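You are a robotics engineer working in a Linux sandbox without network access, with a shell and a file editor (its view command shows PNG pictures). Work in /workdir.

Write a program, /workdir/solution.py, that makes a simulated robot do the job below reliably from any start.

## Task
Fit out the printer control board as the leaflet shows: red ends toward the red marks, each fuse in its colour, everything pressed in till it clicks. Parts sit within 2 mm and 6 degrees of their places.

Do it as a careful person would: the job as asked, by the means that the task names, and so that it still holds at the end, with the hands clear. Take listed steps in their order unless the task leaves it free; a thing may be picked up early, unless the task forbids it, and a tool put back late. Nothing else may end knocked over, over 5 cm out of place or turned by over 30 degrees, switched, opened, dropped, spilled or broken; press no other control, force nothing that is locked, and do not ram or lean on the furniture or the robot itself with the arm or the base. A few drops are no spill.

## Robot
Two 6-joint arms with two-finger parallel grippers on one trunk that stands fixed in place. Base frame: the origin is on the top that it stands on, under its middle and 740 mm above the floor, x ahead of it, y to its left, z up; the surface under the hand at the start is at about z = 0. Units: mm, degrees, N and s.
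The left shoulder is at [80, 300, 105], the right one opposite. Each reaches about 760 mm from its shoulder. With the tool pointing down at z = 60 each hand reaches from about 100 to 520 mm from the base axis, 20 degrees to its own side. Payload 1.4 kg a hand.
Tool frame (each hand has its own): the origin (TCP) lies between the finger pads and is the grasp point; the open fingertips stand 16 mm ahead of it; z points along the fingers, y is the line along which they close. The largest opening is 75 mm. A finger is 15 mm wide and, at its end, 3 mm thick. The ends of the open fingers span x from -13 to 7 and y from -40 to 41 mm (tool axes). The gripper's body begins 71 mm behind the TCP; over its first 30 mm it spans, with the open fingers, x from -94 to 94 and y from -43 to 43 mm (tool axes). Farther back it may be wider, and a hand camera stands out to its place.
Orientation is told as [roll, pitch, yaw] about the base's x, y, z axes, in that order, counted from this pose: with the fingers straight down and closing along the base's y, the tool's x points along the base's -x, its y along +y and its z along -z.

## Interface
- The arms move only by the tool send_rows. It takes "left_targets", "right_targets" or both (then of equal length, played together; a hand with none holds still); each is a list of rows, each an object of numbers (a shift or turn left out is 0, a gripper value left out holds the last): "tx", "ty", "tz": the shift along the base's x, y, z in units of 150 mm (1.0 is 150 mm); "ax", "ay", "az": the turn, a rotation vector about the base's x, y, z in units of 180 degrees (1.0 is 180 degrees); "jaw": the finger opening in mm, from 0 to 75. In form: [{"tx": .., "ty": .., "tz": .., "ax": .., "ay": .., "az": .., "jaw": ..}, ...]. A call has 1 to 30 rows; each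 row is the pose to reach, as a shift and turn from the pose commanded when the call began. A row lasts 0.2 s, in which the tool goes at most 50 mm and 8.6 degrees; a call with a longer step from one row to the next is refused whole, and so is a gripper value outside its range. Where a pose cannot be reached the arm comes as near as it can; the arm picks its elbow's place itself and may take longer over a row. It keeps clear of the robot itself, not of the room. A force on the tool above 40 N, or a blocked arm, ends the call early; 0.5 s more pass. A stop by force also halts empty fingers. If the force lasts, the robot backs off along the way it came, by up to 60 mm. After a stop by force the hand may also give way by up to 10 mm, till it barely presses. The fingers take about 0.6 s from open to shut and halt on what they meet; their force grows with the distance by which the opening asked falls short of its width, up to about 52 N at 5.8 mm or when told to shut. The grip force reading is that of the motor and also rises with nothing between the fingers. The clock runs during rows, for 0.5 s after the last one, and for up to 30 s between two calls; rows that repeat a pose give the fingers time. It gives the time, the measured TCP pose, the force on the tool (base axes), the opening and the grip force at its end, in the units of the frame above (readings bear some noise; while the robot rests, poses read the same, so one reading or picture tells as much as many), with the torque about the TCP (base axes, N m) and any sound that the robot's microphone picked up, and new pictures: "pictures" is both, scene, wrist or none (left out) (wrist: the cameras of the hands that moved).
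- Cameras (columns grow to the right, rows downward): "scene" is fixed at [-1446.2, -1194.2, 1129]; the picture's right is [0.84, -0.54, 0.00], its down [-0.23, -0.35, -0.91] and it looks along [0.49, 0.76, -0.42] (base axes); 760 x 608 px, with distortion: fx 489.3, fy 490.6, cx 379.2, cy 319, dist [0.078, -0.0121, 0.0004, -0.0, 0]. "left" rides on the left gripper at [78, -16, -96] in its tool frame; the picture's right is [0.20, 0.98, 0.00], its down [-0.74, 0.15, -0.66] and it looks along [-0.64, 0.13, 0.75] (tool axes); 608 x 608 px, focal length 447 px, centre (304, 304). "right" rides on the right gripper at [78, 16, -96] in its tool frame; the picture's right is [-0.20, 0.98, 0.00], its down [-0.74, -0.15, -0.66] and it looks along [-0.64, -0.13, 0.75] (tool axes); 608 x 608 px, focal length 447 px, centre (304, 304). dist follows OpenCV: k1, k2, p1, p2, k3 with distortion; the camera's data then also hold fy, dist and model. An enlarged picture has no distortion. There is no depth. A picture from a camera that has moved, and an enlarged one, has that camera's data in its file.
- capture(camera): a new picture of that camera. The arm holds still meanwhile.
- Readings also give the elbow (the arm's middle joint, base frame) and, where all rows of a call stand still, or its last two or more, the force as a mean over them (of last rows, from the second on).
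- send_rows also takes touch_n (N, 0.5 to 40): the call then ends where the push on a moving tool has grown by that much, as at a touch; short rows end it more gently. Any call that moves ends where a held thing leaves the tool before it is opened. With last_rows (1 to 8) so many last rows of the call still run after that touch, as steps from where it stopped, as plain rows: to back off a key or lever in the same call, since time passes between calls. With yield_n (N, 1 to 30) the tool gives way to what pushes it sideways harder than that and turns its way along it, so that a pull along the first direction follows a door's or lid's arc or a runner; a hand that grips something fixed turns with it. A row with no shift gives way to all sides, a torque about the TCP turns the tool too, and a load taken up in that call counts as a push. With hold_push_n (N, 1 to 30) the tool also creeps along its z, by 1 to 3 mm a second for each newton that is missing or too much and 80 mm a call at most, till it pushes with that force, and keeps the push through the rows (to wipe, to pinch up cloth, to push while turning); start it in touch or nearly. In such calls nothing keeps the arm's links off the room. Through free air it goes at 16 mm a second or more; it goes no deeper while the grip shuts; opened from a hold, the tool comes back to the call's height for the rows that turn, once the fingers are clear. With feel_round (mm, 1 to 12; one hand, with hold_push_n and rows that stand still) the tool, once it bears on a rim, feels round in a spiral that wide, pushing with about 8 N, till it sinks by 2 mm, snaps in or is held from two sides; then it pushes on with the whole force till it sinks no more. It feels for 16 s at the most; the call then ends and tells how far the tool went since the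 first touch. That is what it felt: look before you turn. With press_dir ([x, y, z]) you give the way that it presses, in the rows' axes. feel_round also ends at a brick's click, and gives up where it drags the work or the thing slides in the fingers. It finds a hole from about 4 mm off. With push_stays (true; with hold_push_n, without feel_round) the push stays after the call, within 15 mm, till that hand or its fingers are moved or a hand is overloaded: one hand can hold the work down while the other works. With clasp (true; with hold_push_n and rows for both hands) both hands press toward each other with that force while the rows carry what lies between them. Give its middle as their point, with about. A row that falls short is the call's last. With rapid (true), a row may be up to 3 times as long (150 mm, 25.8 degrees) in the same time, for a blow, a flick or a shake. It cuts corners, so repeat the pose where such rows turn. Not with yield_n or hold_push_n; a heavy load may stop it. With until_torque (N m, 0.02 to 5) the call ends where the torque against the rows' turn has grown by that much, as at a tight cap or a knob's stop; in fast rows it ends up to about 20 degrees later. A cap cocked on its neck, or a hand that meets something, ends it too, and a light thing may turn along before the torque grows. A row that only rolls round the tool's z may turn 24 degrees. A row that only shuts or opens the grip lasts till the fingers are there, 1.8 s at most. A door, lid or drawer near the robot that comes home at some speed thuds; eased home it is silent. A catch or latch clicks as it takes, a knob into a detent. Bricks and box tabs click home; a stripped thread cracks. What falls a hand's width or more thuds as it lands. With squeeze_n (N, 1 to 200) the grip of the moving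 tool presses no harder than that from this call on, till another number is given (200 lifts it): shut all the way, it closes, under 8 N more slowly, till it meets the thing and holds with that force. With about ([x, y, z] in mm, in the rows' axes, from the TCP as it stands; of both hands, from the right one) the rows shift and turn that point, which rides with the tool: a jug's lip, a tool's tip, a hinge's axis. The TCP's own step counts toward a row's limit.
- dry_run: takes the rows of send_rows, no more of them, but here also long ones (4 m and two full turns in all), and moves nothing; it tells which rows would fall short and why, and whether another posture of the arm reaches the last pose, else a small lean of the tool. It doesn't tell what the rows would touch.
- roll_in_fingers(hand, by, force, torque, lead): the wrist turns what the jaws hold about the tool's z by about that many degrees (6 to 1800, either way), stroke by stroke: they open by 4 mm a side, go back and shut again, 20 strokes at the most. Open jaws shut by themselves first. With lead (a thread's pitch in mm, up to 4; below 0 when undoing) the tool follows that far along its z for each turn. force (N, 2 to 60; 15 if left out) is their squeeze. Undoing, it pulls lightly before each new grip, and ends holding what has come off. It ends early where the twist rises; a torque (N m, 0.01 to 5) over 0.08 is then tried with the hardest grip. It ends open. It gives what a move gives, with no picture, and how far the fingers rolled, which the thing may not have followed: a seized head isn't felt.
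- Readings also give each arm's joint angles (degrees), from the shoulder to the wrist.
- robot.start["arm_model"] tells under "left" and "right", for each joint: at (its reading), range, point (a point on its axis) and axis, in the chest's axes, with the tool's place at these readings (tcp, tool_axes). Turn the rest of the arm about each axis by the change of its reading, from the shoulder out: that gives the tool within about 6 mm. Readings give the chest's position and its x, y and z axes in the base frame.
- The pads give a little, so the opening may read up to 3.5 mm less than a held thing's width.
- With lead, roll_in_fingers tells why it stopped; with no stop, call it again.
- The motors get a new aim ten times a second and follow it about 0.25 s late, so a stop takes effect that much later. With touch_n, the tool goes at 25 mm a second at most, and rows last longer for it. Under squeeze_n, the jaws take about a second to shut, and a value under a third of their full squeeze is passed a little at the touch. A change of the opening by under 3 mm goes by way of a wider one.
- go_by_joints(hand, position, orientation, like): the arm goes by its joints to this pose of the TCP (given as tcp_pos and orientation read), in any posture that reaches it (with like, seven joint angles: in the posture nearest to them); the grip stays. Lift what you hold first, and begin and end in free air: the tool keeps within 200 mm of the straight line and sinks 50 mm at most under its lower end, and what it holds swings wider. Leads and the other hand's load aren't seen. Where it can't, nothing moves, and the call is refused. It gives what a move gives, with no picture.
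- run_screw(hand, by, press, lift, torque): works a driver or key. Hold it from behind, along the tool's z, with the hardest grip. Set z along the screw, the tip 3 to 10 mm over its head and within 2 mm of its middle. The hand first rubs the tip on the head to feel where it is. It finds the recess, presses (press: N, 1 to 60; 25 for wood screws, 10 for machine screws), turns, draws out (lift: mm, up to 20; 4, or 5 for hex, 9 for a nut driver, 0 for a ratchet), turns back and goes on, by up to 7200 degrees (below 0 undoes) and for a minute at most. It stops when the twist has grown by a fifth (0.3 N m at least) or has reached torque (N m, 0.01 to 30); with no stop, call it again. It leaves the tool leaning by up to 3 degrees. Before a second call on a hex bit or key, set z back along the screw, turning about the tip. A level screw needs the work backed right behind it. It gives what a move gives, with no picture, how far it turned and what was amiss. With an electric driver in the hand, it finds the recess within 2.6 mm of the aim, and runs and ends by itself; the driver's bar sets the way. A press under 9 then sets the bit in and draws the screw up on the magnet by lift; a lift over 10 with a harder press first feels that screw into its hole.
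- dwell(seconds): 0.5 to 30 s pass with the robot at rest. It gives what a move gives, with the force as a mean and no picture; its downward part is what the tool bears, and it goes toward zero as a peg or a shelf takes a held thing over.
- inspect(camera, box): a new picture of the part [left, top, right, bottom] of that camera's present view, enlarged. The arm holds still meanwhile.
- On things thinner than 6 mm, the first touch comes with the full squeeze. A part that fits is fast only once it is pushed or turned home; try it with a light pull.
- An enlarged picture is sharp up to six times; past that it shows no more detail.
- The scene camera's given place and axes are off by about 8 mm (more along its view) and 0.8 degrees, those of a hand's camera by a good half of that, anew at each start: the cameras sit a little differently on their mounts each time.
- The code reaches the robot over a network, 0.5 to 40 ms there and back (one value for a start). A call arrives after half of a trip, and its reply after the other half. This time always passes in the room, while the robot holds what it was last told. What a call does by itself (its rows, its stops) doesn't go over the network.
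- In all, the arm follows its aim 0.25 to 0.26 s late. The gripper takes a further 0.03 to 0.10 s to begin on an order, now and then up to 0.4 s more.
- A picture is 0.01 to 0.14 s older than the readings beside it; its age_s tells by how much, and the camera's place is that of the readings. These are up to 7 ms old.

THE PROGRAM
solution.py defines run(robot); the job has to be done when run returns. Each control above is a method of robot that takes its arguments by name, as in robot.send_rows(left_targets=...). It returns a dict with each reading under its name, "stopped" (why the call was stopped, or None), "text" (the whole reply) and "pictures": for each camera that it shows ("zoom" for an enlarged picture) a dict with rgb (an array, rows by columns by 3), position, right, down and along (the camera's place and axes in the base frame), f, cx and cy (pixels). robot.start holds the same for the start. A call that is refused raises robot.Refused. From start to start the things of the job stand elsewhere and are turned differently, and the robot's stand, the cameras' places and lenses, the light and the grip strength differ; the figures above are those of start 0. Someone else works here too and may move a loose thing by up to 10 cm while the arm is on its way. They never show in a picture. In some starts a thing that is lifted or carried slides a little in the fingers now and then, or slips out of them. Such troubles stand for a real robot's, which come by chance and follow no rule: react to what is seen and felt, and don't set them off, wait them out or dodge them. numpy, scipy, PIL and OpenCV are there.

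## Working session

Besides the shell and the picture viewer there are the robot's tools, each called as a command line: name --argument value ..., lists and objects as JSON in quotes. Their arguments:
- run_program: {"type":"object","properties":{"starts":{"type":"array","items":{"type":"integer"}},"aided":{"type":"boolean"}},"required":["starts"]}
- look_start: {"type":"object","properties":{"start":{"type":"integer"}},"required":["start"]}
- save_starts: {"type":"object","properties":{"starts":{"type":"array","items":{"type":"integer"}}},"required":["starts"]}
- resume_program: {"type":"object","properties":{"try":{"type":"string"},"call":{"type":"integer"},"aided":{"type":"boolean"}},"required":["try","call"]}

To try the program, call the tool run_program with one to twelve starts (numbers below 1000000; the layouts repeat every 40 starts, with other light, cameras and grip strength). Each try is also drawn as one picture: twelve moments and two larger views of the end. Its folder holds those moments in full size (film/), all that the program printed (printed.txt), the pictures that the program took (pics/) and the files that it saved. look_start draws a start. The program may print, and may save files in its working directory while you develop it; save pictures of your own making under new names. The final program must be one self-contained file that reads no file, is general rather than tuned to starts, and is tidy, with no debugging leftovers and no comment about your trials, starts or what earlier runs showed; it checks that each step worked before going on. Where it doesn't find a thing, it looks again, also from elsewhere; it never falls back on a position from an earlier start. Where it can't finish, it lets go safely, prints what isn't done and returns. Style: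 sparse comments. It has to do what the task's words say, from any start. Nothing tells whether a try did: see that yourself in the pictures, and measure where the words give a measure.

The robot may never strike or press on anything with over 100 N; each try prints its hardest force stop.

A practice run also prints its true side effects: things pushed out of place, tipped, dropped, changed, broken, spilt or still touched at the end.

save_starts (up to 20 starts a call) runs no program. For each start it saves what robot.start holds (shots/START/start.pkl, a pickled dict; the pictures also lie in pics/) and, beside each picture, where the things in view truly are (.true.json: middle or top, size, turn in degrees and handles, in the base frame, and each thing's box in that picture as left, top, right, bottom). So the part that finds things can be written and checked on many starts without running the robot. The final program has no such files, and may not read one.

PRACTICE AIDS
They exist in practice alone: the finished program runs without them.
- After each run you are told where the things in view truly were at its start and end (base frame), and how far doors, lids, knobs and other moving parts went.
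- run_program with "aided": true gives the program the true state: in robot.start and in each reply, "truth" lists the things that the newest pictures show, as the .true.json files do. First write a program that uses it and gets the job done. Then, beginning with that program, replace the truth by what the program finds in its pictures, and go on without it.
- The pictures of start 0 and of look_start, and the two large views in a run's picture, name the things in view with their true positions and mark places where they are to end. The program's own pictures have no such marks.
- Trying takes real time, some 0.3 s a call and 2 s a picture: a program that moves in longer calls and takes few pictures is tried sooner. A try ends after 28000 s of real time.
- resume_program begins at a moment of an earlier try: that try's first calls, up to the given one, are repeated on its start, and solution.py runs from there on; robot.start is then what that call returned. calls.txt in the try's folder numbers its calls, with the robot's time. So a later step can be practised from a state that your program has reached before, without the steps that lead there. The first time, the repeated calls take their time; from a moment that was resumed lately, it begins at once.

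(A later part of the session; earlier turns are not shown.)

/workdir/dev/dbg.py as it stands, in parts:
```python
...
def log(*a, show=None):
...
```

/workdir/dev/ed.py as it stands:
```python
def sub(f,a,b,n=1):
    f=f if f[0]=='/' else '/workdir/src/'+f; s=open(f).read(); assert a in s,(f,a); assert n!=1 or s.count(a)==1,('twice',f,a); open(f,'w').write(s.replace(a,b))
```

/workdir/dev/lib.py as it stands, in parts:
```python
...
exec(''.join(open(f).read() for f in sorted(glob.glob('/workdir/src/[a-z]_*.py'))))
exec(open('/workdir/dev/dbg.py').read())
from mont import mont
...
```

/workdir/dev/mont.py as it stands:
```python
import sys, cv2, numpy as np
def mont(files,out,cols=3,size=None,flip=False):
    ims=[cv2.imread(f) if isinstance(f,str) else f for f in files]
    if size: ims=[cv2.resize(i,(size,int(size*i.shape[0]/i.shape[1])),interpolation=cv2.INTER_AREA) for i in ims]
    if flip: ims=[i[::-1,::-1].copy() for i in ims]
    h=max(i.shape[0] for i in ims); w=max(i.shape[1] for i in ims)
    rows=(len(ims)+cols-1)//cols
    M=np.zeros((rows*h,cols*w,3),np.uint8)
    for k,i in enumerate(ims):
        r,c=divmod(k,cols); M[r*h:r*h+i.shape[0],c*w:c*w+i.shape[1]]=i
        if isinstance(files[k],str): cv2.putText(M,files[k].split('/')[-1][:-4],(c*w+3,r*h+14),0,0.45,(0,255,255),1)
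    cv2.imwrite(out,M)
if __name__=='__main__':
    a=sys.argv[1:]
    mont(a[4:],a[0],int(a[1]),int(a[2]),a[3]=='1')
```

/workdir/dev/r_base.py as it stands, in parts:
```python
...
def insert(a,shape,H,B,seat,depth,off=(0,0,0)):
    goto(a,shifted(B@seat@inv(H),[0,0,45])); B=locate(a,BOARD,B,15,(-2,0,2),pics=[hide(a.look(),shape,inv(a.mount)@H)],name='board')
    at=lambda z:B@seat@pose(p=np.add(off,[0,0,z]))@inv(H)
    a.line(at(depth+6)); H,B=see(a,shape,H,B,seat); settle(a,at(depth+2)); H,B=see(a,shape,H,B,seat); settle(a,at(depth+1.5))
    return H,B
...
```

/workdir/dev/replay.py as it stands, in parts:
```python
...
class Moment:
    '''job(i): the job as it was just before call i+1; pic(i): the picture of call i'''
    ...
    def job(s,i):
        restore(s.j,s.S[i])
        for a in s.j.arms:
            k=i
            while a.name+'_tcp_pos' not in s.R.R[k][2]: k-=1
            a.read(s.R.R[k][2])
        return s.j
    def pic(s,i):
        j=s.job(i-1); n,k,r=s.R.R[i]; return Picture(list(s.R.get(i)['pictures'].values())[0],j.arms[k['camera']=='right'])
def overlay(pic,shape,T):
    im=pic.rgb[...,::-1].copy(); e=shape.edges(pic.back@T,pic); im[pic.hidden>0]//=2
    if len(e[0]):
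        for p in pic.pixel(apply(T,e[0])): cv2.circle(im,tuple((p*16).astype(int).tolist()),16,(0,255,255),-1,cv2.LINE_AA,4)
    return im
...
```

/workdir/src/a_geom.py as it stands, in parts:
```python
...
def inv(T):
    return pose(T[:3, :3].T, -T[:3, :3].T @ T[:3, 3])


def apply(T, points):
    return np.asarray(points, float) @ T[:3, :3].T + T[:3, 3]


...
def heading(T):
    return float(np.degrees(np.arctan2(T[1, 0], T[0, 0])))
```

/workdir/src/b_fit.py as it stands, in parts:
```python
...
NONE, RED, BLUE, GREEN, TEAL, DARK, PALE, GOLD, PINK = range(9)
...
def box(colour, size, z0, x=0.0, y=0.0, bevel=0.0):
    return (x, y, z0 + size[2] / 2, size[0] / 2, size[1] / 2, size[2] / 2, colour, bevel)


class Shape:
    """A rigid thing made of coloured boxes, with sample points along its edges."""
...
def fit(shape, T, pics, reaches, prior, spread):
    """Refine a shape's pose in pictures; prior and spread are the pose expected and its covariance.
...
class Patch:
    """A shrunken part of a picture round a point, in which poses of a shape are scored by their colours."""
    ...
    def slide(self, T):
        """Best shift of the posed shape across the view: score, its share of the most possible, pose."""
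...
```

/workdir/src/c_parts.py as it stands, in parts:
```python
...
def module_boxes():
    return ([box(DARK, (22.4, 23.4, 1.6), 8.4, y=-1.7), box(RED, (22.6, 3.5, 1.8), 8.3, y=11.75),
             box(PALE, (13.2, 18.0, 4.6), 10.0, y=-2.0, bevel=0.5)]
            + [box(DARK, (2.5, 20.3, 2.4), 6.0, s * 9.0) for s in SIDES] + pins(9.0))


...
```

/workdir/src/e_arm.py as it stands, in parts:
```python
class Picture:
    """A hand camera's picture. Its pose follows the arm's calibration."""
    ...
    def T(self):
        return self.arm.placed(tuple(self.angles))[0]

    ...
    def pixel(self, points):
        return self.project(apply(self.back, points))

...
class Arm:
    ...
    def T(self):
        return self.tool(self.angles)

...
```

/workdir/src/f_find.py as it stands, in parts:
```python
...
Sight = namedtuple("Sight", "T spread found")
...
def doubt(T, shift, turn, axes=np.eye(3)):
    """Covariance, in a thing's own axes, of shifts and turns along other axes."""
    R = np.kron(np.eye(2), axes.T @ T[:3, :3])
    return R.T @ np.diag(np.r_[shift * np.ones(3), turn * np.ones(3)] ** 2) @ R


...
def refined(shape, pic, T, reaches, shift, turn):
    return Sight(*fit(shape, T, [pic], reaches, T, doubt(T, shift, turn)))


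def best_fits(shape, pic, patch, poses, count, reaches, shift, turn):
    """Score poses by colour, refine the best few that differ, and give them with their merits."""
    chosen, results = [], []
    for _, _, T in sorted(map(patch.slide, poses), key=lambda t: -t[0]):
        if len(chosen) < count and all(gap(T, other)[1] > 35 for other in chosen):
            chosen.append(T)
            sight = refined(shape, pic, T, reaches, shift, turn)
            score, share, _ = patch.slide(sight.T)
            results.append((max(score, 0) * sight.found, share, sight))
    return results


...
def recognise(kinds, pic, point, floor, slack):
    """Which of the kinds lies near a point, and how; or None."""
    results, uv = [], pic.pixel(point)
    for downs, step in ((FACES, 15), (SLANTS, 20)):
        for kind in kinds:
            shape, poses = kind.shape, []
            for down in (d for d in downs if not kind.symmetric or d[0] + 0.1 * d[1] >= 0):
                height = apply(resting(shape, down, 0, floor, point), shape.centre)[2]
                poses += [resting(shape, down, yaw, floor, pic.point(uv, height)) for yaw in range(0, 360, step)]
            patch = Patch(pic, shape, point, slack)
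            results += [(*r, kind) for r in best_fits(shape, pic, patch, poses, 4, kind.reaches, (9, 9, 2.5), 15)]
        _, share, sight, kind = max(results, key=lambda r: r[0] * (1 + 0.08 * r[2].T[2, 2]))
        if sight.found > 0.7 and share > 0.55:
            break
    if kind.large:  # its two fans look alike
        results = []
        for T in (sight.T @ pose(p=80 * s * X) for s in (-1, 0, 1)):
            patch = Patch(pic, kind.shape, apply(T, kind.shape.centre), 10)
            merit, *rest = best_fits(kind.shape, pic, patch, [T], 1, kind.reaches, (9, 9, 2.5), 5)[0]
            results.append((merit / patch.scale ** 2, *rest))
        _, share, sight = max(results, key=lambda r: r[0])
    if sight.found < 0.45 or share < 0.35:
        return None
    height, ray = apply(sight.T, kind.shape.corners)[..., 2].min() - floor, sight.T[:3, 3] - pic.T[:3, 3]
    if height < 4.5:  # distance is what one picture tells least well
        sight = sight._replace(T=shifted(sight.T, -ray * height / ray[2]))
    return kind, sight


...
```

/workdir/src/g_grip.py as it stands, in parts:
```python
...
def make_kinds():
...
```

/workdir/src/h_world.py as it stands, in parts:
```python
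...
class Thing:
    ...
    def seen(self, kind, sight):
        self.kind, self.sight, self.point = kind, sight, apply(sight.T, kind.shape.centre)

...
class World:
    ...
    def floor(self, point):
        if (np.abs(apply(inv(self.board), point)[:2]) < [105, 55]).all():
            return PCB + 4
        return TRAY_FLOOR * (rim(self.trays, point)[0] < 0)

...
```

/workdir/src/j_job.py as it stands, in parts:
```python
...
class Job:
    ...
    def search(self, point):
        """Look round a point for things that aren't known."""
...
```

View /tmp/m.jpg

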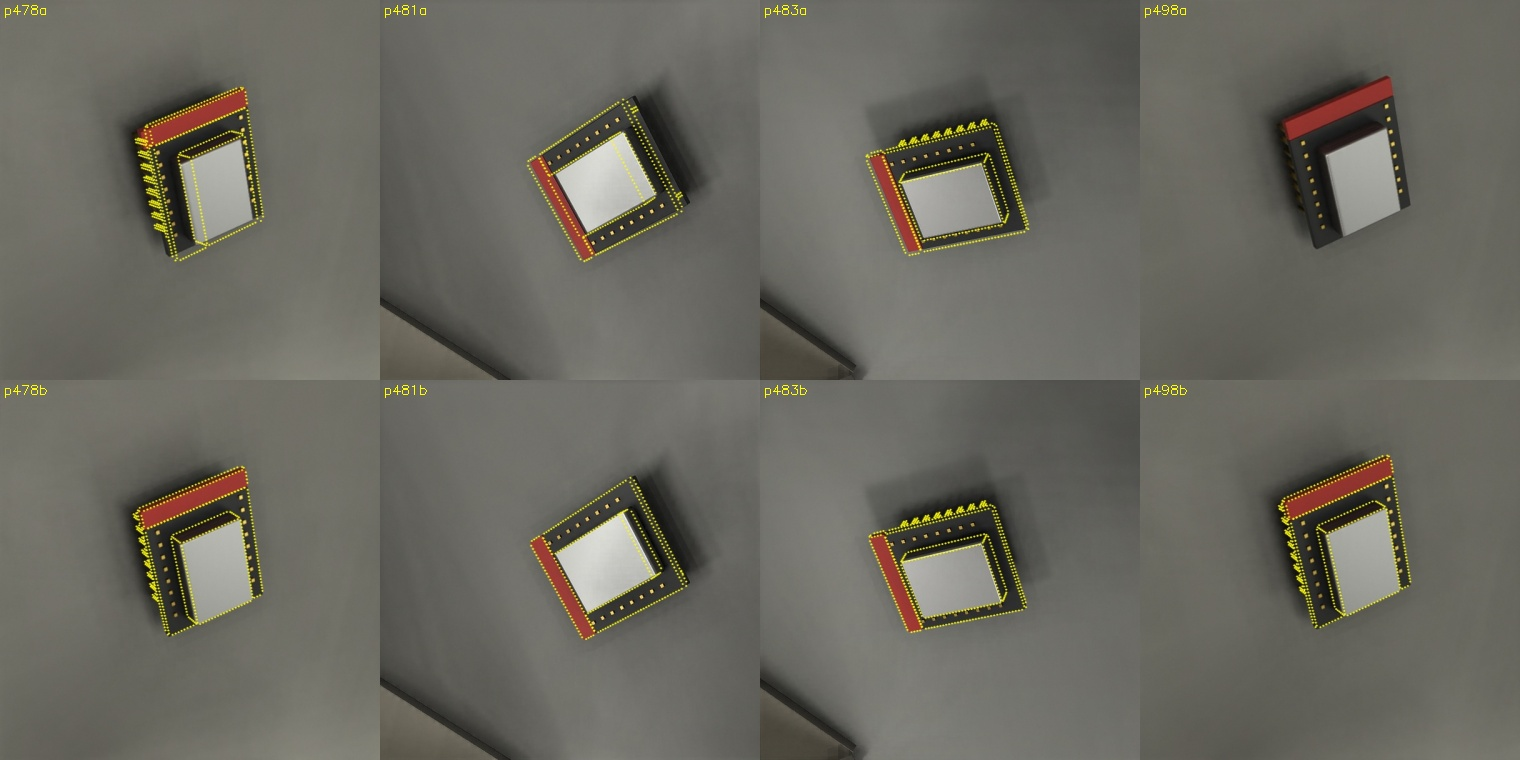

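```bash
cd /workdir && cat dev/lib.py; cat > /tmp/e2.py <<'EOF'
import sys; sys.path.insert(0,'/workdir/dev')
from ed import sub
sub('f_find.py','''def best_fits(shape, pic, patch, poses, count, reaches, shift, turn):''','''def best_fits(shape, pic, patch, poses, count, reaches, shift, *turns):''')
sub('f_find.py','''            sight = refined(shape, pic, T, reaches, shift, turn)
            score, share''','''            sight = max((refined(shape, pic, T, reaches, shift, turn) for turn in turns), key=lambda s: s.found)
            score, share''')
sub('f_find.py','''            results += [(*r, kind) for r in best_fits(shape, pic, patch, poses, 4, kind.reaches, (9, 9, 2.5), 15)]''',
'''            results += [(*r, kind) for r in best_fits(shape, pic, patch, poses, 4, kind.reaches, (9, 9, 2.5), 15, (1, 1, 15))]''')
EOF
python /tmp/e2.py
cat > dev/t_rec.py <<'EOF'
from replay import *
import time
only=sys.argv[2] if sys.argv[2:] else ''
for d in sorted(glob.glob('/workdir/runs/'+sys.argv[1])):
    m=Moment(os.path.basename(d))
    for l in open(d+'/log.txt'):
        g=re.match(r'(\d+) t\d+ c\d+ recognise \[(.*?)\] (None|\((.*) ([\d.]+)\))',l)
        if not g or only not in l or 'bridge' in l or g[3]=='None': continue
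        i=int(g[1]); 
        if m.R.R[i-1][0]=='inspect': i-=1
        point=np.array(g[2].split(),float); pic=m.pic(i); j=m.job(int(g[1]))
        kinds=[k for k in j.kinds if k.name==g[4]]
        r=recognise(kinds,pic,point,j.world.floor(point),9)
        print(os.path.basename(d),i,g[4],g[5],'->',r and '%.2f'%r[1].found, r and r[1].T[2,:3].round(2), r and round(heading(r[1].T)),flush=True)
EOF
(OMP_NUM_THREADS=1 python dev/t_rec.py '04[23]*' module > /tmp/rec_a.txt 2>&1 &) ; OMP_NUM_THREADS=1 python dev/t_rec.py '041*' module > /tmp/rec_b.txt 2>&1; sleep 45; cat /tmp/rec_b.txt /tmp/rec_a.txt
```

```text
import glob,pickle,json,sys,time,copy,types
exec(''.join(open(f).read() for f in sorted(glob.glob('/workdir/src/[a-z]_*.py'))))
exec(open('/workdir/dev/dbg.py').read())
from mont import mont
np.set_printoptions(precision=2,suppress=True,linewidth=180)
exec(open('/workdir/dev/ov.py').read())
class Fake:
    def __init__(s,start): s.start=start
def start_of(n): return pickle.load(open(f'/workdir/shots/{n}/start.pkl','rb'))
def tfrom(t):
    R=rot([0,0,t['yaw']]); return pose(R,[t['centre'][0],t['centre'][1],0])
KIND={'stepper driver':'driver','red fuse':'red fuse','blue fuse':'blue fuse','terminal block':'terminal','wireless module':'module','fan bridge':'bridge'}
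def survey_file(n): return sorted(glob.glob(f'/workdir/runs/02[2-6]_start{n}/survey.pkl'))[-1]
def truth(n):
    try: return json.load(open(f'/workdir/dev/truth/{n}.json'))
    except FileNotFoundError: pass
    out=[]
    for t in pickle.load(open(survey_file(n),'rb'))['truth']:
        if not any(o['name']==t['name'] and np.linalg.norm(np.subtract(o['centre'],t['centre']))<4 for o in out): out.append(t)
    json.dump(out,open(f'/workdir/dev/truth/{n}.json','w')); return out
def load_survey(n):
    d=pickle.load(open(survey_file(n),'rb')); s=d['start']
    A={h:Arm(Fake(s),h) for h in('left','right')}; pics=[]
    for h,q,o,p in d['pics']:
        a=A[h]; a.angles,a.opening=q,o; p['rgb']=cv2.imdecode(p['rgb'],1); pics.append(Picture(p,a))
    for a in A.values(): a.balance=white_balance([p for p in pics if p.arm is a])
    return A,pics
def load_cal(n):
    A,pics=load_survey(n); c=pickle.load(open(f'/workdir/dev/truth/cal{n}.pkl','rb'))
    for h,a in A.items(): a.seat=c[h][0]; a.adjust(c[h][1])
    return A,pics,c['B']
def tr(n,name): return [t for t in truth(n) if t['name']==name]
041_start121 116 wireless module 0.86 -> 0.86 [0.01 0.01 1.  ] -178
041_start125 111 wireless module 0.79 -> 0.81 [-0.01 -0.02  1.  ] 148
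041_start126 111 wireless module 0.66 -> 0.67 [-0.01 -0.1   0.99] -139
041_start126 517 wireless module 0.61 -> 0.61 [-0.03 -0.1   0.99] 2
041_start126 519 wireless module 0.57 -> 0.67 [ 0.   -0.04  1.  ] 0
041_start126 521 wireless module 0.64 -> 0.67 [-0.   -0.03  1.  ] 1
041_start127 111 wireless module 0.79 -> 0.79 [-0.03 -0.01  1.  ] 45
041_start128 110 wireless module 0.50 -> 0.76 [-0.01 -0.04  1.  ] 63
041_start128 112 wireless module 0.78 -> 0.78 [ 0.   -0.01  1.  ] 63
041_start130 112 wireless module 0.50 -> 0.54 [-0.   -0.06  1.  ] 52
041_start130 114 wireless module 0.73 -> 0.73 [-0.03  0.02  1.  ] 53
041_start131 94 wireless module 0.78 -> 0.78 [-0.  0.  1.] 49
041_start131 494 wireless module 0.72 -> 0.72 [0.01 0.01 1.  ] 51
041_start131 496 wireless module 0.84 -> 0.84 [-0.01 -0.02  1.  ] 50
041_start131 521 wireless module 0.81 -> 0.82 [-0.   -0.01 -1.  ] 97
041_start131 524 wireless module 0.88 -> 0.91 [-0.01 -0.02 -1.  ] 97
041_start132 97 wireless module 0.85 -> 0.87 [-0.01  0.01  1.  ] 43
041_start136 94 wireless module 0.83 -> 0.83 [0.03 0.02 1.  ] -91
041_start137 164 wireless module 0.82 -> 0.82 [0.13 0.02 0.99] 75
041_start138 141 wireless module 0.65 -> 0.64 [0.01 0.04 1.  ] 93
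041_start138 526 wireless module 0.73 -> 0.74 [ 0.01 -0.03  1.  ] 95
041_start138 529 wireless module 0.72 -> 0.72 [-0.01 -0.03  1.  ] 93
041_start139 111 wireless module 0.53 -> 0.53 [0.21 0.03 0.98] -16
041_start139 114 wireless module 0.64 -> 0.64 [-0.02 -0.15  0.99] -18
042_start140 104 wireless module 0.64 -> 0.64 [0.19 0.   0.98] -163
042_start140 107 wireless module 0.67 -> 0.69 [ 0.02 -0.04  1.  ] -163
042_start141 101 wireless module 0.49 -> 0.53 [-0.71 -0.06 -0.7 ] 75
042_start141 105 wireless module 0.57 -> 0.70 [ 0.   -0.03  1.  ] -106
042_start141 108 wireless module 0.79 -> 0.80 [-0.   -0.03  1.  ] -105
042_start142 97 wireless module 0.73 -> 0.74 [-0.01 -0.03  1.  ] -52
042_start142 100 wireless module 0.63 -> 0.64 [0.19 0.02 0.98] -52
042_start142 102 wireless module 0.73 -> 0.78 [ 0.   -0.03  1.  ] -52
042_start145 104 wireless module 0.70 -> 0.70 [-0.01 -0.01  1.  ] 148
042_start145 107 wireless module 0.68 -> 0.79 [ 0.   -0.03  1.  ] 149
042_start145 110 wireless module 0.66 -> 0.66 [0.   0.01 1.  ] 148
042_start147 101 wireless module 0.76 -> 0.77 [-0.01 -0.04  1.  ] -59
042_start148 100 wireless module 0.70 -> 0.70 [-0.03 -0.02  1.  ] -74
042_start148 102 wireless module 0.66 -> 0.66 [ 0.03 -0.12  0.99] -75
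042_start148 104 wireless module 0.64 -> 0.85 [ 0.01 -0.02  1.  ] -73
042_start149 104 wireless module 0.67 -> 0.67 [ 0.03 -0.1   0.99] 174
042_start149 106 wireless module 0.47 -> 0.46 [-0.    0.09  1.  ] 173
042_start150 108 wireless module 0.77 -> 0.77 [-0.01 -0.    1.  ] -29
042_start152 115 wireless module 0.60 -> 0.59 [-0.02 -0.    1.  ] 22
042_start152 117 wireless module 0.52 -> None None None
042_start152 119 wireless module 0.74 -> 0.74 [-0.03  0.    1.  ] 21
042_start153 91 wireless module 0.75 -> 0.75 [-0.02  0.02  1.  ] 33
042_start153 98 wireless module 0.68 -> 0.68 [-0.03 -0.08  1.  ] 35
042_start155 114 wireless module 0.54 -> 0.72 [-0.01 -0.05  1.  ] -34
042_start155 117 wireless module 0.49 -> 0.61 [ 0.01 -0.04  1.  ] -33
042_start157 97 wireless module 0.71 -> 0.71 [-0.02 -0.13  0.99] 173
042_start157 100 wireless module 0.79 -> 0.81 [ 0.   -0.03  1.  ] 173
043_start160 102 wireless module 0.84 -> 0.83 [0.03 0.06 1.  ] -98
043_start162 157 wireless module 0.73 -> 0.73 [-0.01  0.01  1.  ] 20
043_start162 159 wireless module 0.68 -> 0.74 [-0.01 -0.04  1.  ] 20
043_start168 105 wireless module 0.67 -> 0.71 [-0.01 -0.03  1.  ] 62
043_start168 109 wireless module 0.80 -> 0.80 [-0.01 -0.    1.  ] 63
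043_start169 107 wireless module 0.74 -> 0.74 [ 0.02 -0.13  0.99] 121
043_start169 109 wireless module 0.80 -> 0.80 [0.01 0.   1.  ] 121
043_start174 110 wireless module 0.78 -> 0.81 [-0.01 -0.04  1.  ] -2
043_start183 100 wireless module 0.68 -> 0.78 [ 0.02 -0.02  1.  ] -172
043_start183 102 wireless module 0.73 -> 0.78 [-0.01 -0.04  1.  ] -174
043_start183 104 wireless module 0.70 -> 0.70 [-0.01 -0.13  0.99] -173
043_start186 101 wireless module 0.96 -> 0.96 [-0.01 -0.01  1.  ] 90
043_start191 100 wireless module 0.75 -> 0.75 [-0.01 -0.02  1.  ] 34
043_start191 104 wireless module 0.76 -> 0.76 [-0.  0.  1.] 34
043_start194 100 wireless module 0.84 -> 0.87 [0.03 0.01 1.  ] -152
043_start194 301 wireless module 0.58 -> 0.90 [ 0.01 -0.02  1.  ] -152
043_start194 304 wireless module 0.62 -> 0.69 [ 0.02 -0.04  1.  ] -151
043_start194 306 wireless module 0.64 -> 0.83 [ 0.   -0.03  1.  ] -151
043_start194 520 wireless module 0.66 -> 0.74 [-0.   -0.04  1.  ] -151
043_start194 524 wireless module 0.67 -> 0.68 [ 0.   -0.01  1.  ] -151
043_start196 159 wireless module 0.71 -> 0.83 [-0.07  0.04  1.  ] 40
043_start196 162 wireless module 0.70 -> 0.70 [-0.06 -0.04  1.  ] 39
043_start196 566 wireless module 0.83 -> 0.87 [ 0.   -0.03  1.  ] 20
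043_start196 675 wireless module 0.68 -> 0.68 [-0.02  0.02  1.  ] 20
```

```bash
cd /workdir && cat > /tmp/v.py <<'EOF'
import sys; sys.path.insert(0,'/workdir/dev')
from replay import *
fs=[]
for run,i in (('041_start126',517),('041_start139',111),('041_start139',114),('042_start149',104),('042_start149',106),('042_start152',117),('042_start142',100),('042_start155',117),('041_start130',112)):
    m=Moment(run); l=[l for l in open(m.d+'/log.txt') if re.match(rf'({i}|{i+1}) t\d+ c\d+ recognise',l)][0]
    point=np.array(re.search(r'\[(.*?)\]',l)[1].split(),float)
    pic=m.pic(i); j=m.job(i); kind=[k for k in j.kinds if 'module' in k.name][0]
    r=recognise([kind],pic,point,j.world.floor(point),9)
    im=overlay(pic,kind.shape,r[1].T) if r else pic.rgb[...,::-1]
    u,v=pic.pixel(apply(r[1].T,kind.shape.centre) if r else point).astype(int).clip(170,438)
    f=f'/tmp/q{run[-3:]}_{i}.jpg'; cv2.imwrite(f,im[v-170:v+170,u-170:u+170]); fs.append(f)
os.system('python dev/mont.py /tmp/m.jpg 3 480 0 '+' '.join(fs))
EOF
OMP_NUM_THREADS=1 python /tmp/v.py
```

```text
(no output)
```

View /tmp/m.jpg

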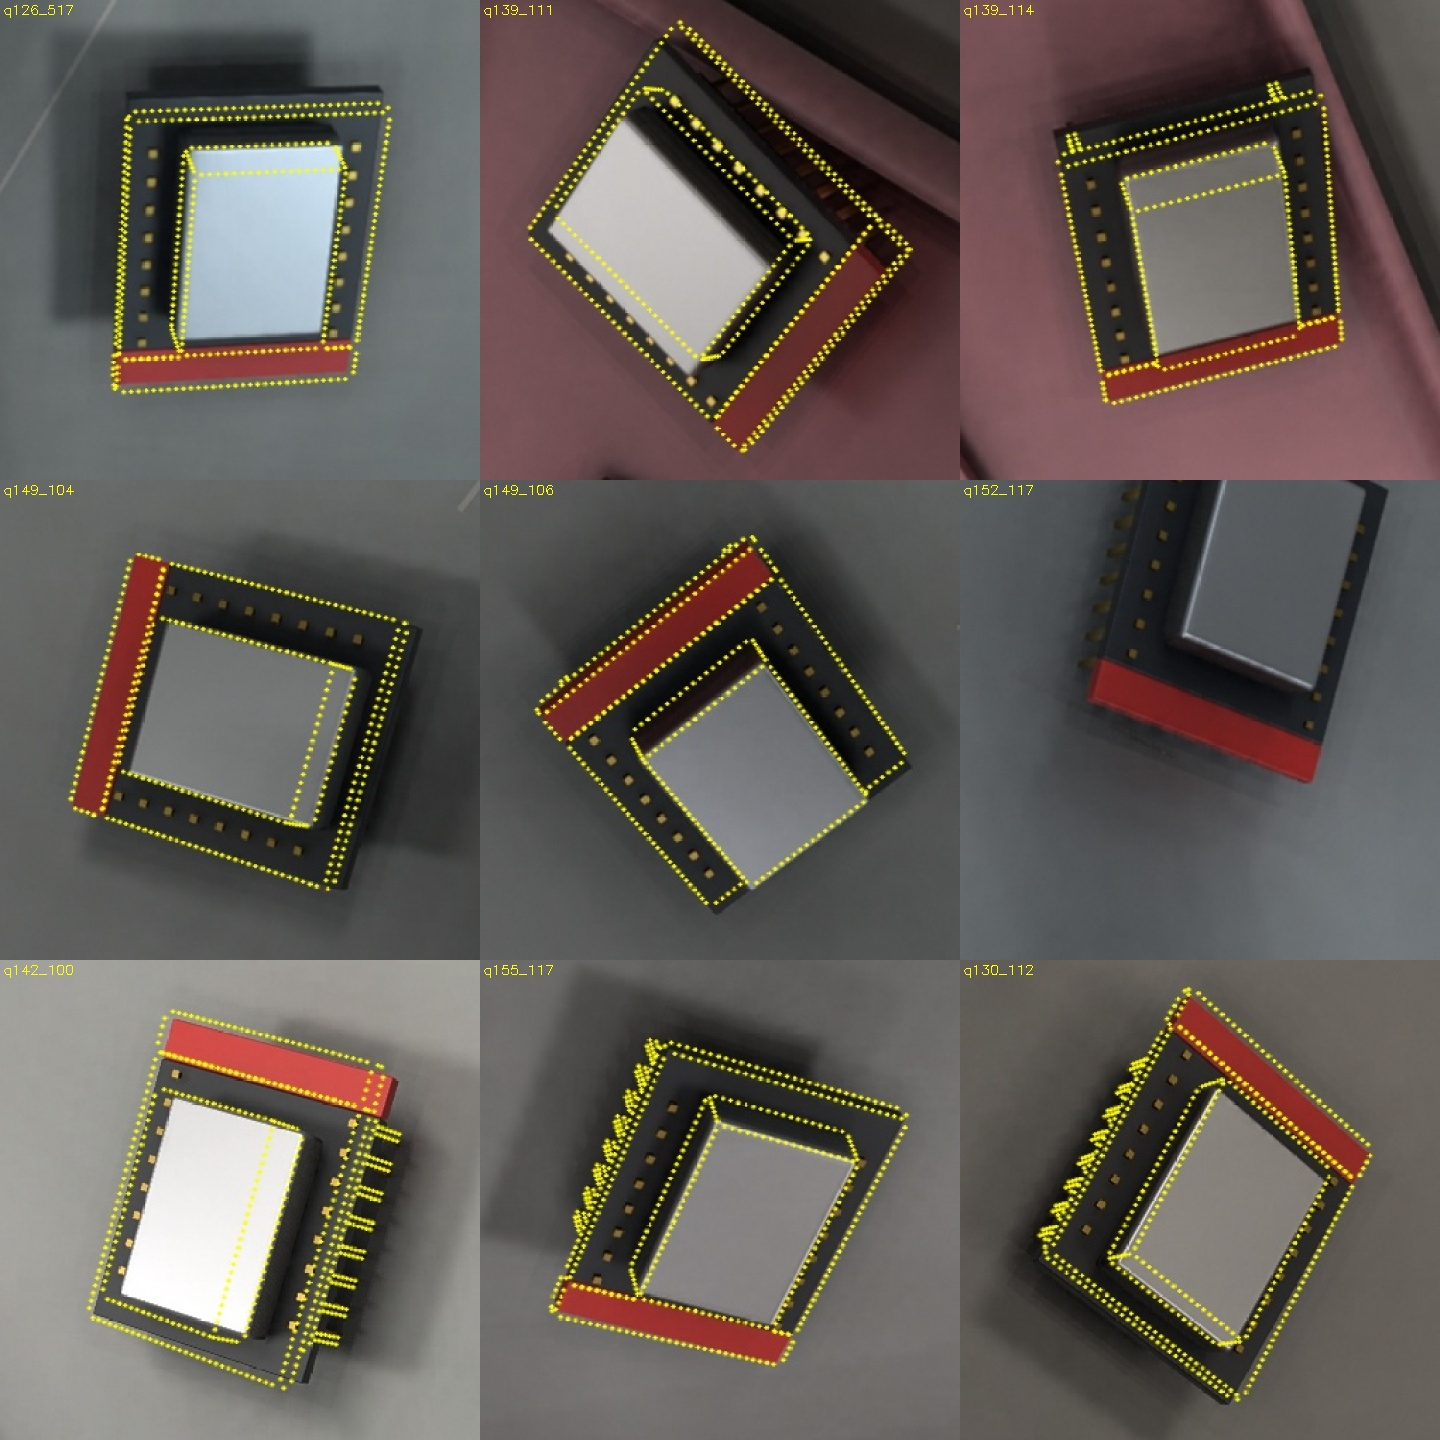

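```bash
cd /workdir && cat src/g_grip.py
```

```text
# ---------------------------------------------------------------- clearances and grips
# A solid is six outward planes. Spheres are rows of x, y, z and radius.

def block(low, high):
    return np.c_[np.vstack([np.eye(3), -np.eye(3)]), np.r_[-np.array(high, float), low]]


def blocks(boxes, T=np.eye(4), spare=0.0):
    """The solids of posed boxes, with some mm to spare at their sides."""
    more = np.array([spare, spare, 0]) @ np.abs(T[:3, :3])
    return [block(b[:3] - b[3:6] - more, b[:3] + b[3:6] + more) @ inv(T) for b in np.array(boxes, float)]


def distances(points, solids):
    planes = np.array(solids, np.float32).transpose(1, 0, 2).reshape(-1, 4)
    d = planes[:, :3] @ points.reshape(-1, 3).T.astype(np.float32) + planes[:, 3:]
    return d.reshape(6, len(solids), points.size // 3).max(0)


def clearance(spheres, solids, enough=40.0):
    """For each set of spheres, its least distance from the solids."""
    solids, least = np.array(solids), []
    for part in np.array_split(spheres, len(spheres) // 24 + 1):
        low, high = part[..., :3].min((0, 1), initial=1e4), part[..., :3].max((0, 1), initial=-1e4)
        nearest = solids[..., :3] @ (low + high) / 2 + solids[..., 3] - np.abs(solids[..., :3]) @ (high - low) / 2
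        near = nearest.max(1) < enough + spheres[..., 3].max(initial=0)
        if len(part) and near.any():
            least += list((distances(part[..., :3], solids[near]).min(0).reshape(len(part), -1) - part[..., 3]).min(1))
        else:
            least += [enough] * len(part)
    return np.minimum(least, enough)


def hand_cover():
    """Spheres over the shut hand, each with the side to which it opens."""
    rows = []
    for z in (16, 14.5, 10, 5, -1, -8, -16, -25, -35, -45, -54, -62):
        x0, x1, inner, outer = (np.interp(-z, -FINGER[:, 0], FINGER[:, k]) for k in range(1, 5))
        places = [(x, outer) for x in np.linspace(x0, x1, int((x1 - x0) / (9 - 0.17 * z)) + 2)]
        rows += [[x, s * y, z, 0.05 * (16 - z), s] for s in SIDES for x, y in places + [(x0, inner), (x1, inner)]]
    rows += [[x, y, -88, 22, 0] for x in (-78, -44, -10) for y in (-36, -12, 12, 36)]
    rows += [[82, s * 14, -104, 28, 0] for s in SIDES] + [[40, 0, -118, 26, 0]]
    return np.array(rows + [[-44, 0, z, 40, 0] for z in (-125, -165)])


COVER = hand_cover()
BETWEEN = np.array([[x, 0, 14.5, 0, s] for x in FINGER[1, 1:3] for s in np.linspace(-0.75, 0.75, 7)])


def hand_spheres(T, opening, load=np.zeros((0, 5))):
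    """The spheres of the hand and its load, for tool poses with their openings."""
    cover = np.vstack([COVER, load])
    local = cover[:, :3] + (np.ones(len(T)) * opening)[:, None, None] / 2 * cover[:, 4:] * Y
    points = local @ T[:, :3, :3].transpose(0, 2, 1) + T[:, None, :3, 3]
    return np.concatenate([points, np.broadcast_to(cover[:, 3:4], points.shape[:2] + (1,))], 2)


def link_spheres(places):
    """The spheres of wrist and forearm, for rows of joint places."""
    points = np.array([[0, 0, 0, 1], [0, 0, 1, 0], [0, 0.25, 0.75, 0], [0, 0.5, 0.5, 0]]) @ places
    return np.concatenate([points, np.full(points.shape[:2] + (1,), 45.0)], 2)


def hand_solids(T, least, most):
    """The room that a hand takes while its opening lies between two values."""
    solids = [block((-97, -55, -102), (10, 55, -64)), block((30, -38, -130), (108, 38, -80)),
              block((-80, -36, -215), (30, 36, -100))]
    for s, (a, b) in itertools.product(SIDES, zip(FINGER, FINGER[1:])):
        planes = [[0, 0, 1, -a[0]], [0, 0, -1, b[0]]]
        for k, normal, sign, base in ((1, -X, -1, 0), (2, X, 1, 0), (3, -s * Y, -1, least / 2), (4, s * Y, 1, most / 2)):
            slope = sign * (b[k] - a[k]) / (b[0] - a[0])
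            planes.append(np.r_[normal - slope * Z, slope * a[0] - sign * (a[k] + base)] / np.hypot(1, slope))
        solids.append(np.array(planes))
    return [solid @ inv(T) for solid in solids]


def grips_at(tip, way, across):
    """Tool poses that close along an axis with the fingertips reaching a point, at various leans."""
    corners = np.array([[x, 0, z] for z, x0, x1, _, _ in FINGER[:2] for x in (x0, x1)])
    for lean, s in itertools.product((0, 12, -12, 24, -24, 36, -36, 46, -46), SIDES):
        R = rot(lean * across) @ frame(np.cross(s * across, way), s * across, way)
        depth = corners @ R.T @ way
        weight = np.exp(depth / 2.5)
        lead = R @ (weight @ corners / weight.sum())
        yield lean, pose(R, tip - lead - way * (depth.max() - lead @ way))


class Kind:
    """A kind of part: its shape, its seats on the board, and the grips that hold it.

    A site is: where the fingertips reach, the way they point, the axis and the width they close
    on, how much it is disliked, and whether it is so shallow that the tips go down to the table."""

    def __init__(self, name, boxes, colour, seats, lift, depth, symmetric, rests, sites):
        self.name, self.colour, self.depth, self.symmetric, self.rests = name, colour, depth, symmetric, rests
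        self.boxes = [b for b in boxes if b[6] != GOLD]
        self.large = max(b[3] for b in boxes) > 50
        self.shape = shape = Shape(boxes, 2.0 if self.large else 0.7)
        self.reaches = (9, 6, 4, 3, 2, 1.2) if self.large else (2.5, 2, 1.5, 1, 0.6)
        self.bounds = [(*shape.centre, *(shape.high - shape.low) / 2)]
        self.seats = [pose(p=(x, y, PCB + lift)) for x, y in seats]
        self.turns = [np.eye(4), pose(rot(180 * Z))][:1 + symmetric]
        rows = [(G, width, dislike + (lean / 30) ** 2 * (1.2 if shallow else 0.4), shallow)
                for tip, way, across, width, dislike, shallow in sites
                for lean, G in grips_at(np.array(tip, float), way, across)]
        grips, widths, costs, shallow = map(np.array, zip(*rows))
        ok = clearance(hand_spheres(grips, widths) * [1, 1, 1, 0], blocks(self.boxes)) > -0.3
        self.grips, self.widths, self.costs, self.shallow = grips[ok], widths[ok], costs[ok], shallow[ok]
        self.gapes = np.maximum(self.widths + 8, [self.span(grip) + 7 for grip in self.grips])

    def span(self, grip):
        """How wide the part is between the fingers and just past their tips."""
        x, y, z = apply(inv(grip), self.shape.point).T
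        return 2 * np.abs(y[(np.abs(x) < 8) & (z < 18.5)]).max(initial=0)

    def alike(self, g):
        """Which grips are much like one of them."""
        return (self.widths == self.widths[g]) & (self.grips[:, :3, 2] @ self.grips[g, :3, 2] > 0.95)

    def passing(self, grip, width):
        """How awkward it is to pass the part from a grip to each grip of the other hand."""
        cost = np.full(len(self.grips), np.inf)
        some = self.grips[:, :3, 2] @ grip[:3, 2] < 0.45
        grips, widths, giver = self.grips[some], self.widths[some], hand_solids(grip, width, width + 6)
        room = np.minimum(*(clearance(hand_spheres(grips, widths + more), giver) for more in (0, 9)))
        cost[some] = np.where(room > 1.0, 4 * ramp(room, 4, 1) + self.costs[some], np.inf)
        return cost

    @cached_property
    def passes(self):
        return np.array([self.passing(grip, width) for grip, width in zip(self.grips, self.widths)])


def both(*sites):
    """Sites together with their images under a half turn about z."""
    half = np.array([-1, -1, 1])
    return list(sites) + [(tip * half, way * half, *rest) for tip, way, *rest in sites]


def make_kinds():
    driver = [((0, -1, 12.7), -Z, X, 10.3, 0, False), ((0, -1, 15.5), -Z, X, 10.3, 0.7, False),
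              ((0, 1.2, 11.8), -Z, Y, 18.4, 0.7, False),
              ((0, 0, 13), Z, Y, 20.6, 1, False), ((0, 0, 11), Z, X, 15.5, 1, False)]
    driver += [((-s, 1.2, 17.8), -s * X, Y, 18.4, 0.8, False) for s in SIDES]
    driver += both(((-2, 0, 8), -X, Y, 20.6, 0.5, False), ((-1, 0, 12.5), -X, Y, 20.6, 1, False),
                   ((0, -2, 7), -Y, X, 15.5, 1, False),
                   ((-2, 0, 11), -X, Z, 22, 4, False), ((0, -2, 11), -Y, Z, 22, 4, False))
    fuse = [((0, 0, 11.5), -Z, X, 5, 0, False), ((0, 0, 14.5), -Z, X, 5, 0.7, False),
            ((0, 0, 11.5), -Z, Y, 19.1, 1, False), ((0, 0, 12), Z, Y, 19.1, 1, False), ((0, 0, 12), Z, X, 5, 1, False)]
    fuse += both(((-1, 0, 7), -X, Y, 19.1, 0, True), ((-1, 0, 12), -X, Y, 19.1, 0.3, True),
                 ((0, 0, 6), -Y, X, 5, 1, False), ((0, 0, 12), -Y, X, 5, 1, False))
    terminal = [((0, 0, z), -Z, axis, width, cost + (z > 15) / 2, False)
                for z in (13, 17) for axis, width, cost in ((Y, 13.1, 0), (X, 20.3, 0.3))]
    terminal += [((0, 0, 15), Z, Y, 13.1, 1, False), ((0, 0, 15), Z, X, 20.3, 1, False)]
    terminal += both(((0, -2, 9), -Y, X, 20.3, 0.5, False), ((-2, 0, 9), -X, Y, 13.1, 0.5, False),
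                     ((0, -2, 11.5), -Y, Z, 23.1, 3, False), ((-2, 0, 11.5), -X, Z, 23.1, 3, False))
    module = [((0, 0, 6.9), -Z, Y, 27, 0, False), ((0, -2, 11.2), -Z, X, 13.2, 0.8, False),
              ((0, 0, 7.2), -Z, X, 22.6, 1.8, False),
              ((0, 0, 12), Z, X, 22.6, 1, False), ((0, 0, 12), Z, Y, 27, 1, False)]
    module += both(((0, 0, 7), -X, Y, 27, 1, False), ((0, 0, 7), -Y, X, 22.6, 1, False),
                   ((0, 0, 7.3), -X, Z, 14.6, 4, False), ((0, 0, 7.3), -Y, Z, 14.6, 4, False))
    bridge = [((0, 0, 20), -Z, Y, 44, 0, False)]
    bridge += both(((70, 0, 42), Z, Y, 44, 3, False), ((74, 0, 32), -Y, Z, 4, 3, False), ((-74, 0, 32), -Y, Z, 4, 3, False))
    return [Kind("stepper driver", driver_boxes(), BLUE, [(k * 33, 22) for k in range(-2, 3)], 2.5, 6, False,
                 [-Z, unit(0.2 * Z + X), unit(0.2 * Z - X)], driver),
            Kind("blue fuse", fuse_boxes(BLUE), BLUE, [(-46, -27)], 2, 6.5, True, [X, -X], fuse),
            Kind("red fuse", fuse_boxes(RED), RED, [(-78, -27)], 2, 6.5, True, [X, -X], fuse),
            Kind("terminal block", terminal_boxes(), GREEN, [(-8, -30), (31, -30)], 0.5, 8, True, [-Z, Y, -Y], terminal),
            Kind("wireless module", module_boxes(), RED, [(74, -26)], 1.5, 7, False, [-Z], module),
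            Kind("fan bridge", bridge_boxes(), TEAL, [(0, 22)], 0, 12, True, [-Z], bridge)]
```

```bash
cd /workdir && cat > dev/mod_data.py <<'EOF'
from replay import *
out=[]
for d in sorted(glob.glob('/workdir/runs/04[123]*')):
    m=Moment(os.path.basename(d))
    for l in open(d+'/log.txt'):
        g=re.match(r'(\d+) t\d+ c\d+ (recognise|hold|follow|confirm) (.*wireless module.*)',l)
        if not g: continue
        i=n=int(g[1])
        if g[2]=='recognise' and m.R.R[i-1][0]=='inspect': i-=1
        if m.R.R[i][0]!='inspect': continue
        pic=m.pic(i); j=m.job(i-1); kind=j.kinds[4]
        rec=dict(run=os.path.basename(d),i=i,what=g[2],rgb=cv2.imencode('.png',pic.rgb)[1],f=pic.f,c=pic.c,T=pic.T,mount=pic.arm.mount,opening=pic.opening,balance=pic.arm.balance,line=l,tool=pic.arm.T)
        if g[2]=='recognise':
            rec['point']=np.array(re.search(r'\[(.*?)\]',l)[1].split(),float); rec['floor']=m.job(n).world.floor(rec['point'])
        elif g[2]=='hold':
            a=pic.arm; 
            if not a.held: continue
            rec['held']=(a.held.grip,a.held.T); rec['middle']=np.median(a.middles)
        else:
            t=[t for t in j.world.things if t.kind is kind]
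            if not t: continue
            rec['sight']=tuple(t[0].sight)
        out.append(rec)
pickle.dump(out,open('/tmp/mod.pkl','wb')); print(len(out))
EOF
OMP_NUM_THREADS=1 python dev/mod_data.py; ls -la /tmp/mod.pkl; cat > /tmp/v.py <<'EOF'
import sys; sys.path.insert(0,'/workdir/dev')
from replay import *
D=[r for r in pickle.load(open('/tmp/mod.pkl','rb')) if r['what']=='hold']
fs=[]; seen={}
for r in D:
    seen.setdefault(r['run'],[]).append(r)
for k,(run,rs) in enumerate(seen.items()):
    if k%3: continue
    r=rs[-1]; f=f"/tmp/h{run[-3:]}_{r['i']}.jpg"; cv2.imwrite(f,cv2.imread(f"/workdir/runs/{run}/o{r['i']:04d}_hold.jpg")[100:500,100:500]); fs.append(f)
os.system('python dev/mont.py /tmp/m.jpg 4 380 0 '+' '.join(fs))
EOF
OMP_NUM_THREADS=1 python /tmp/v.py
```

```text
364
-rw-r--r-- 1 agent agent 140768825 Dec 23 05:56 /tmp/mod.pkl
```

View /tmp/m.jpg

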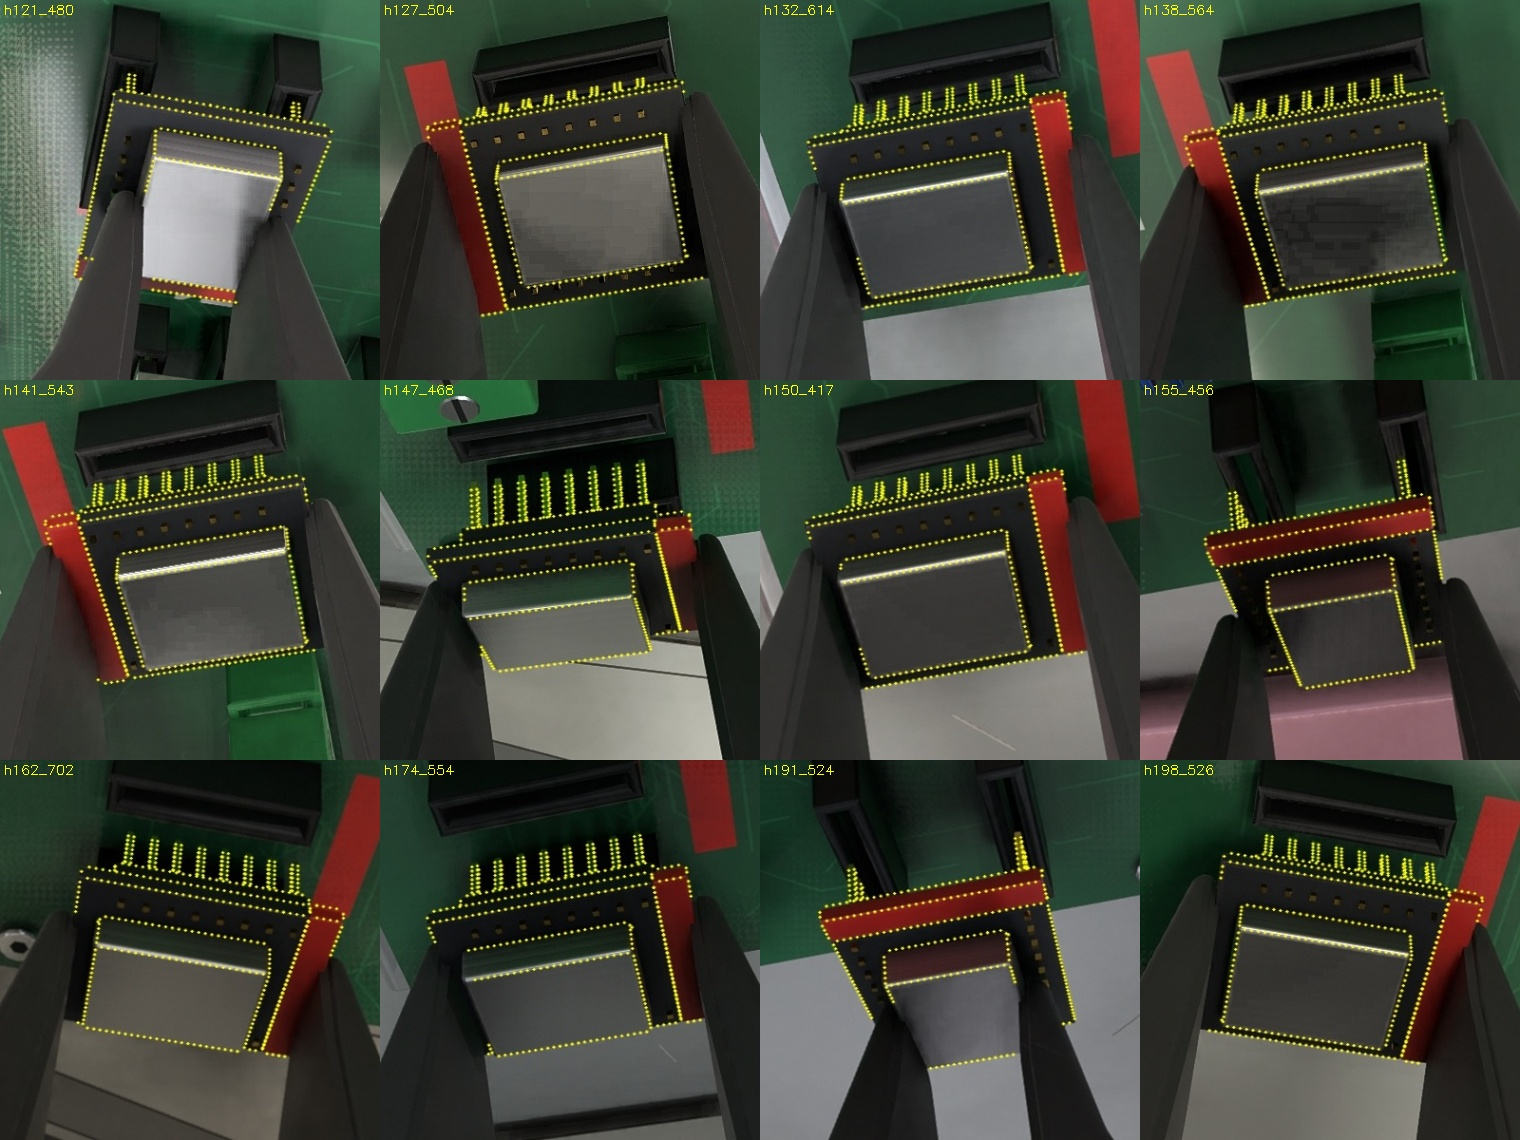

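```bash
cd /workdir && cat > dev/t_mod.py <<'EOF'
from replay import *
D=pickle.load(open('/tmp/mod.pkl','rb'))
base=[b for b in module_boxes() if not (abs(b[3]-6.6)<0.5 and b[2]>10)]
V={'old':[box(PALE,(13.2,18,4.6),10,y=-2,bevel=.5)],
   'dark':[box(DARK,(13.2,18,4.4),10,y=-2,bevel=.3),box(PALE,(12.7,17.5,.2),14.4,y=-2)],
   'none':[box(NONE,(13.2,18,4.4),10,y=-2,bevel=.3),box(PALE,(12.7,17.5,.2),14.4,y=-2)],
   'dark2':[box(DARK,(13.2,18,3.9),10,y=-2,bevel=.3),box(PALE,(13.2,18,.7),13.9,y=-2,bevel=.3)],
}
def picture(r):
    arm=types.SimpleNamespace(angles=np.zeros(6),opening=r['opening'],balance=r['balance'],mount=r['mount'],placed=lambda a:(r['T'],inv(r['T'])))
    return Picture(dict(rgb=cv2.imdecode(r['rgb'],1),f=r['f'],cx=r['c'][0]+.5,cy=r['c'][1]+.5),arm)
for name in sys.argv[1:]:
    kind=make_kinds()[4]; kind.shape=Shape(base+V[name],0.7); res={}
    for r in D:
        pic=picture(r)
        if r['what']=='recognise':
            x=recognise([kind],pic,r['point'],r['floor'],9)
            res[r['run'],r['i']]=('rec',x[1].found if x else 0,np.degrees(np.arccos(abs(x[1].T[2,2]).clip(0,1))) if x else 90, x and x[1].T)
        elif r['what']=='hold':
            g,T=r['held']; prior=r['tool']@T; axes=r['tool'][:3,:3]
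            spread=doubt(prior,(2,.3,2),(1.2,6,1),axes)
            s=max((Sight(*fit(kind.shape,prior,[pic],re_,prior,spread)) for re_ in (kind.reaches[-2:],kind.reaches)),key=lambda s:s.found)
            res[r['run'],r['i']]=('hold',s.found,0,inv(r['tool'])@s.T)
        elif r['what']=='follow':
            s=Sight(*r['sight']); s=s._replace(spread=s.spread+doubt(s.T,2,8))
            patch=Patch(pic,kind.shape,apply(s.T,kind.shape.centre),14)
            s=Sight(*fit(kind.shape,patch.slide(s.T)[2],[pic],kind.reaches,s.T,s.spread))
            res[r['run'],r['i']]=('fol',s.found,np.degrees(np.arccos(abs(s.T[2,2]).clip(0,1))),s.T)
    pickle.dump(res,open(f'/tmp/modres_{name}.pkl','wb'))
    for w in('rec','fol','hold'):
        a=np.array([v[1:3] for v in res.values() if v[0]==w],float)
        print(name,w,len(a),'found',np.percentile(a[:,0],[5,25,50,75]),'tilt',np.percentile(a[:,1],[50,75,90,95]),flush=True)
EOF
(OMP_NUM_THREADS=1 python dev/t_mod.py old none > /tmp/a.txt 2>&1 &) ; OMP_NUM_THREADS=1 python dev/t_mod.py dark dark2; sleep 15; cat /tmp/a.txt
```

```text
dark rec 99 found [0.59 0.79 0.85 0.89] tilt [1.43 1.97 2.58 6.62]
dark fol 133 found [0.65 0.79 0.83 0.87] tilt [1.13 1.66 2.76 4.36]
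dark hold 132 found [0.57 0.73 0.83 0.89] tilt [0. 0. 0. 0.]
dark2 rec 99 found [0.7  0.79 0.83 0.87] tilt [1.51 1.98 2.77 4.16]
dark2 fol 133 found [0.73 0.81 0.88 0.93] tilt [1.46 1.89 2.83 5.03]
dark2 hold 132 found [0.6  0.76 0.87 0.92] tilt [0. 0. 0. 0.]
old rec 99 found [0.55 0.68 0.74 0.78] tilt [ 1.91  2.4   7.55 10.91]
old fol 133 found [0.3  0.71 0.82 0.9 ] tilt [ 1.54  3.7  10.23 10.93]
old hold 132 found [0.52 0.68 0.84 0.9 ] tilt [0. 0. 0. 0.]
```

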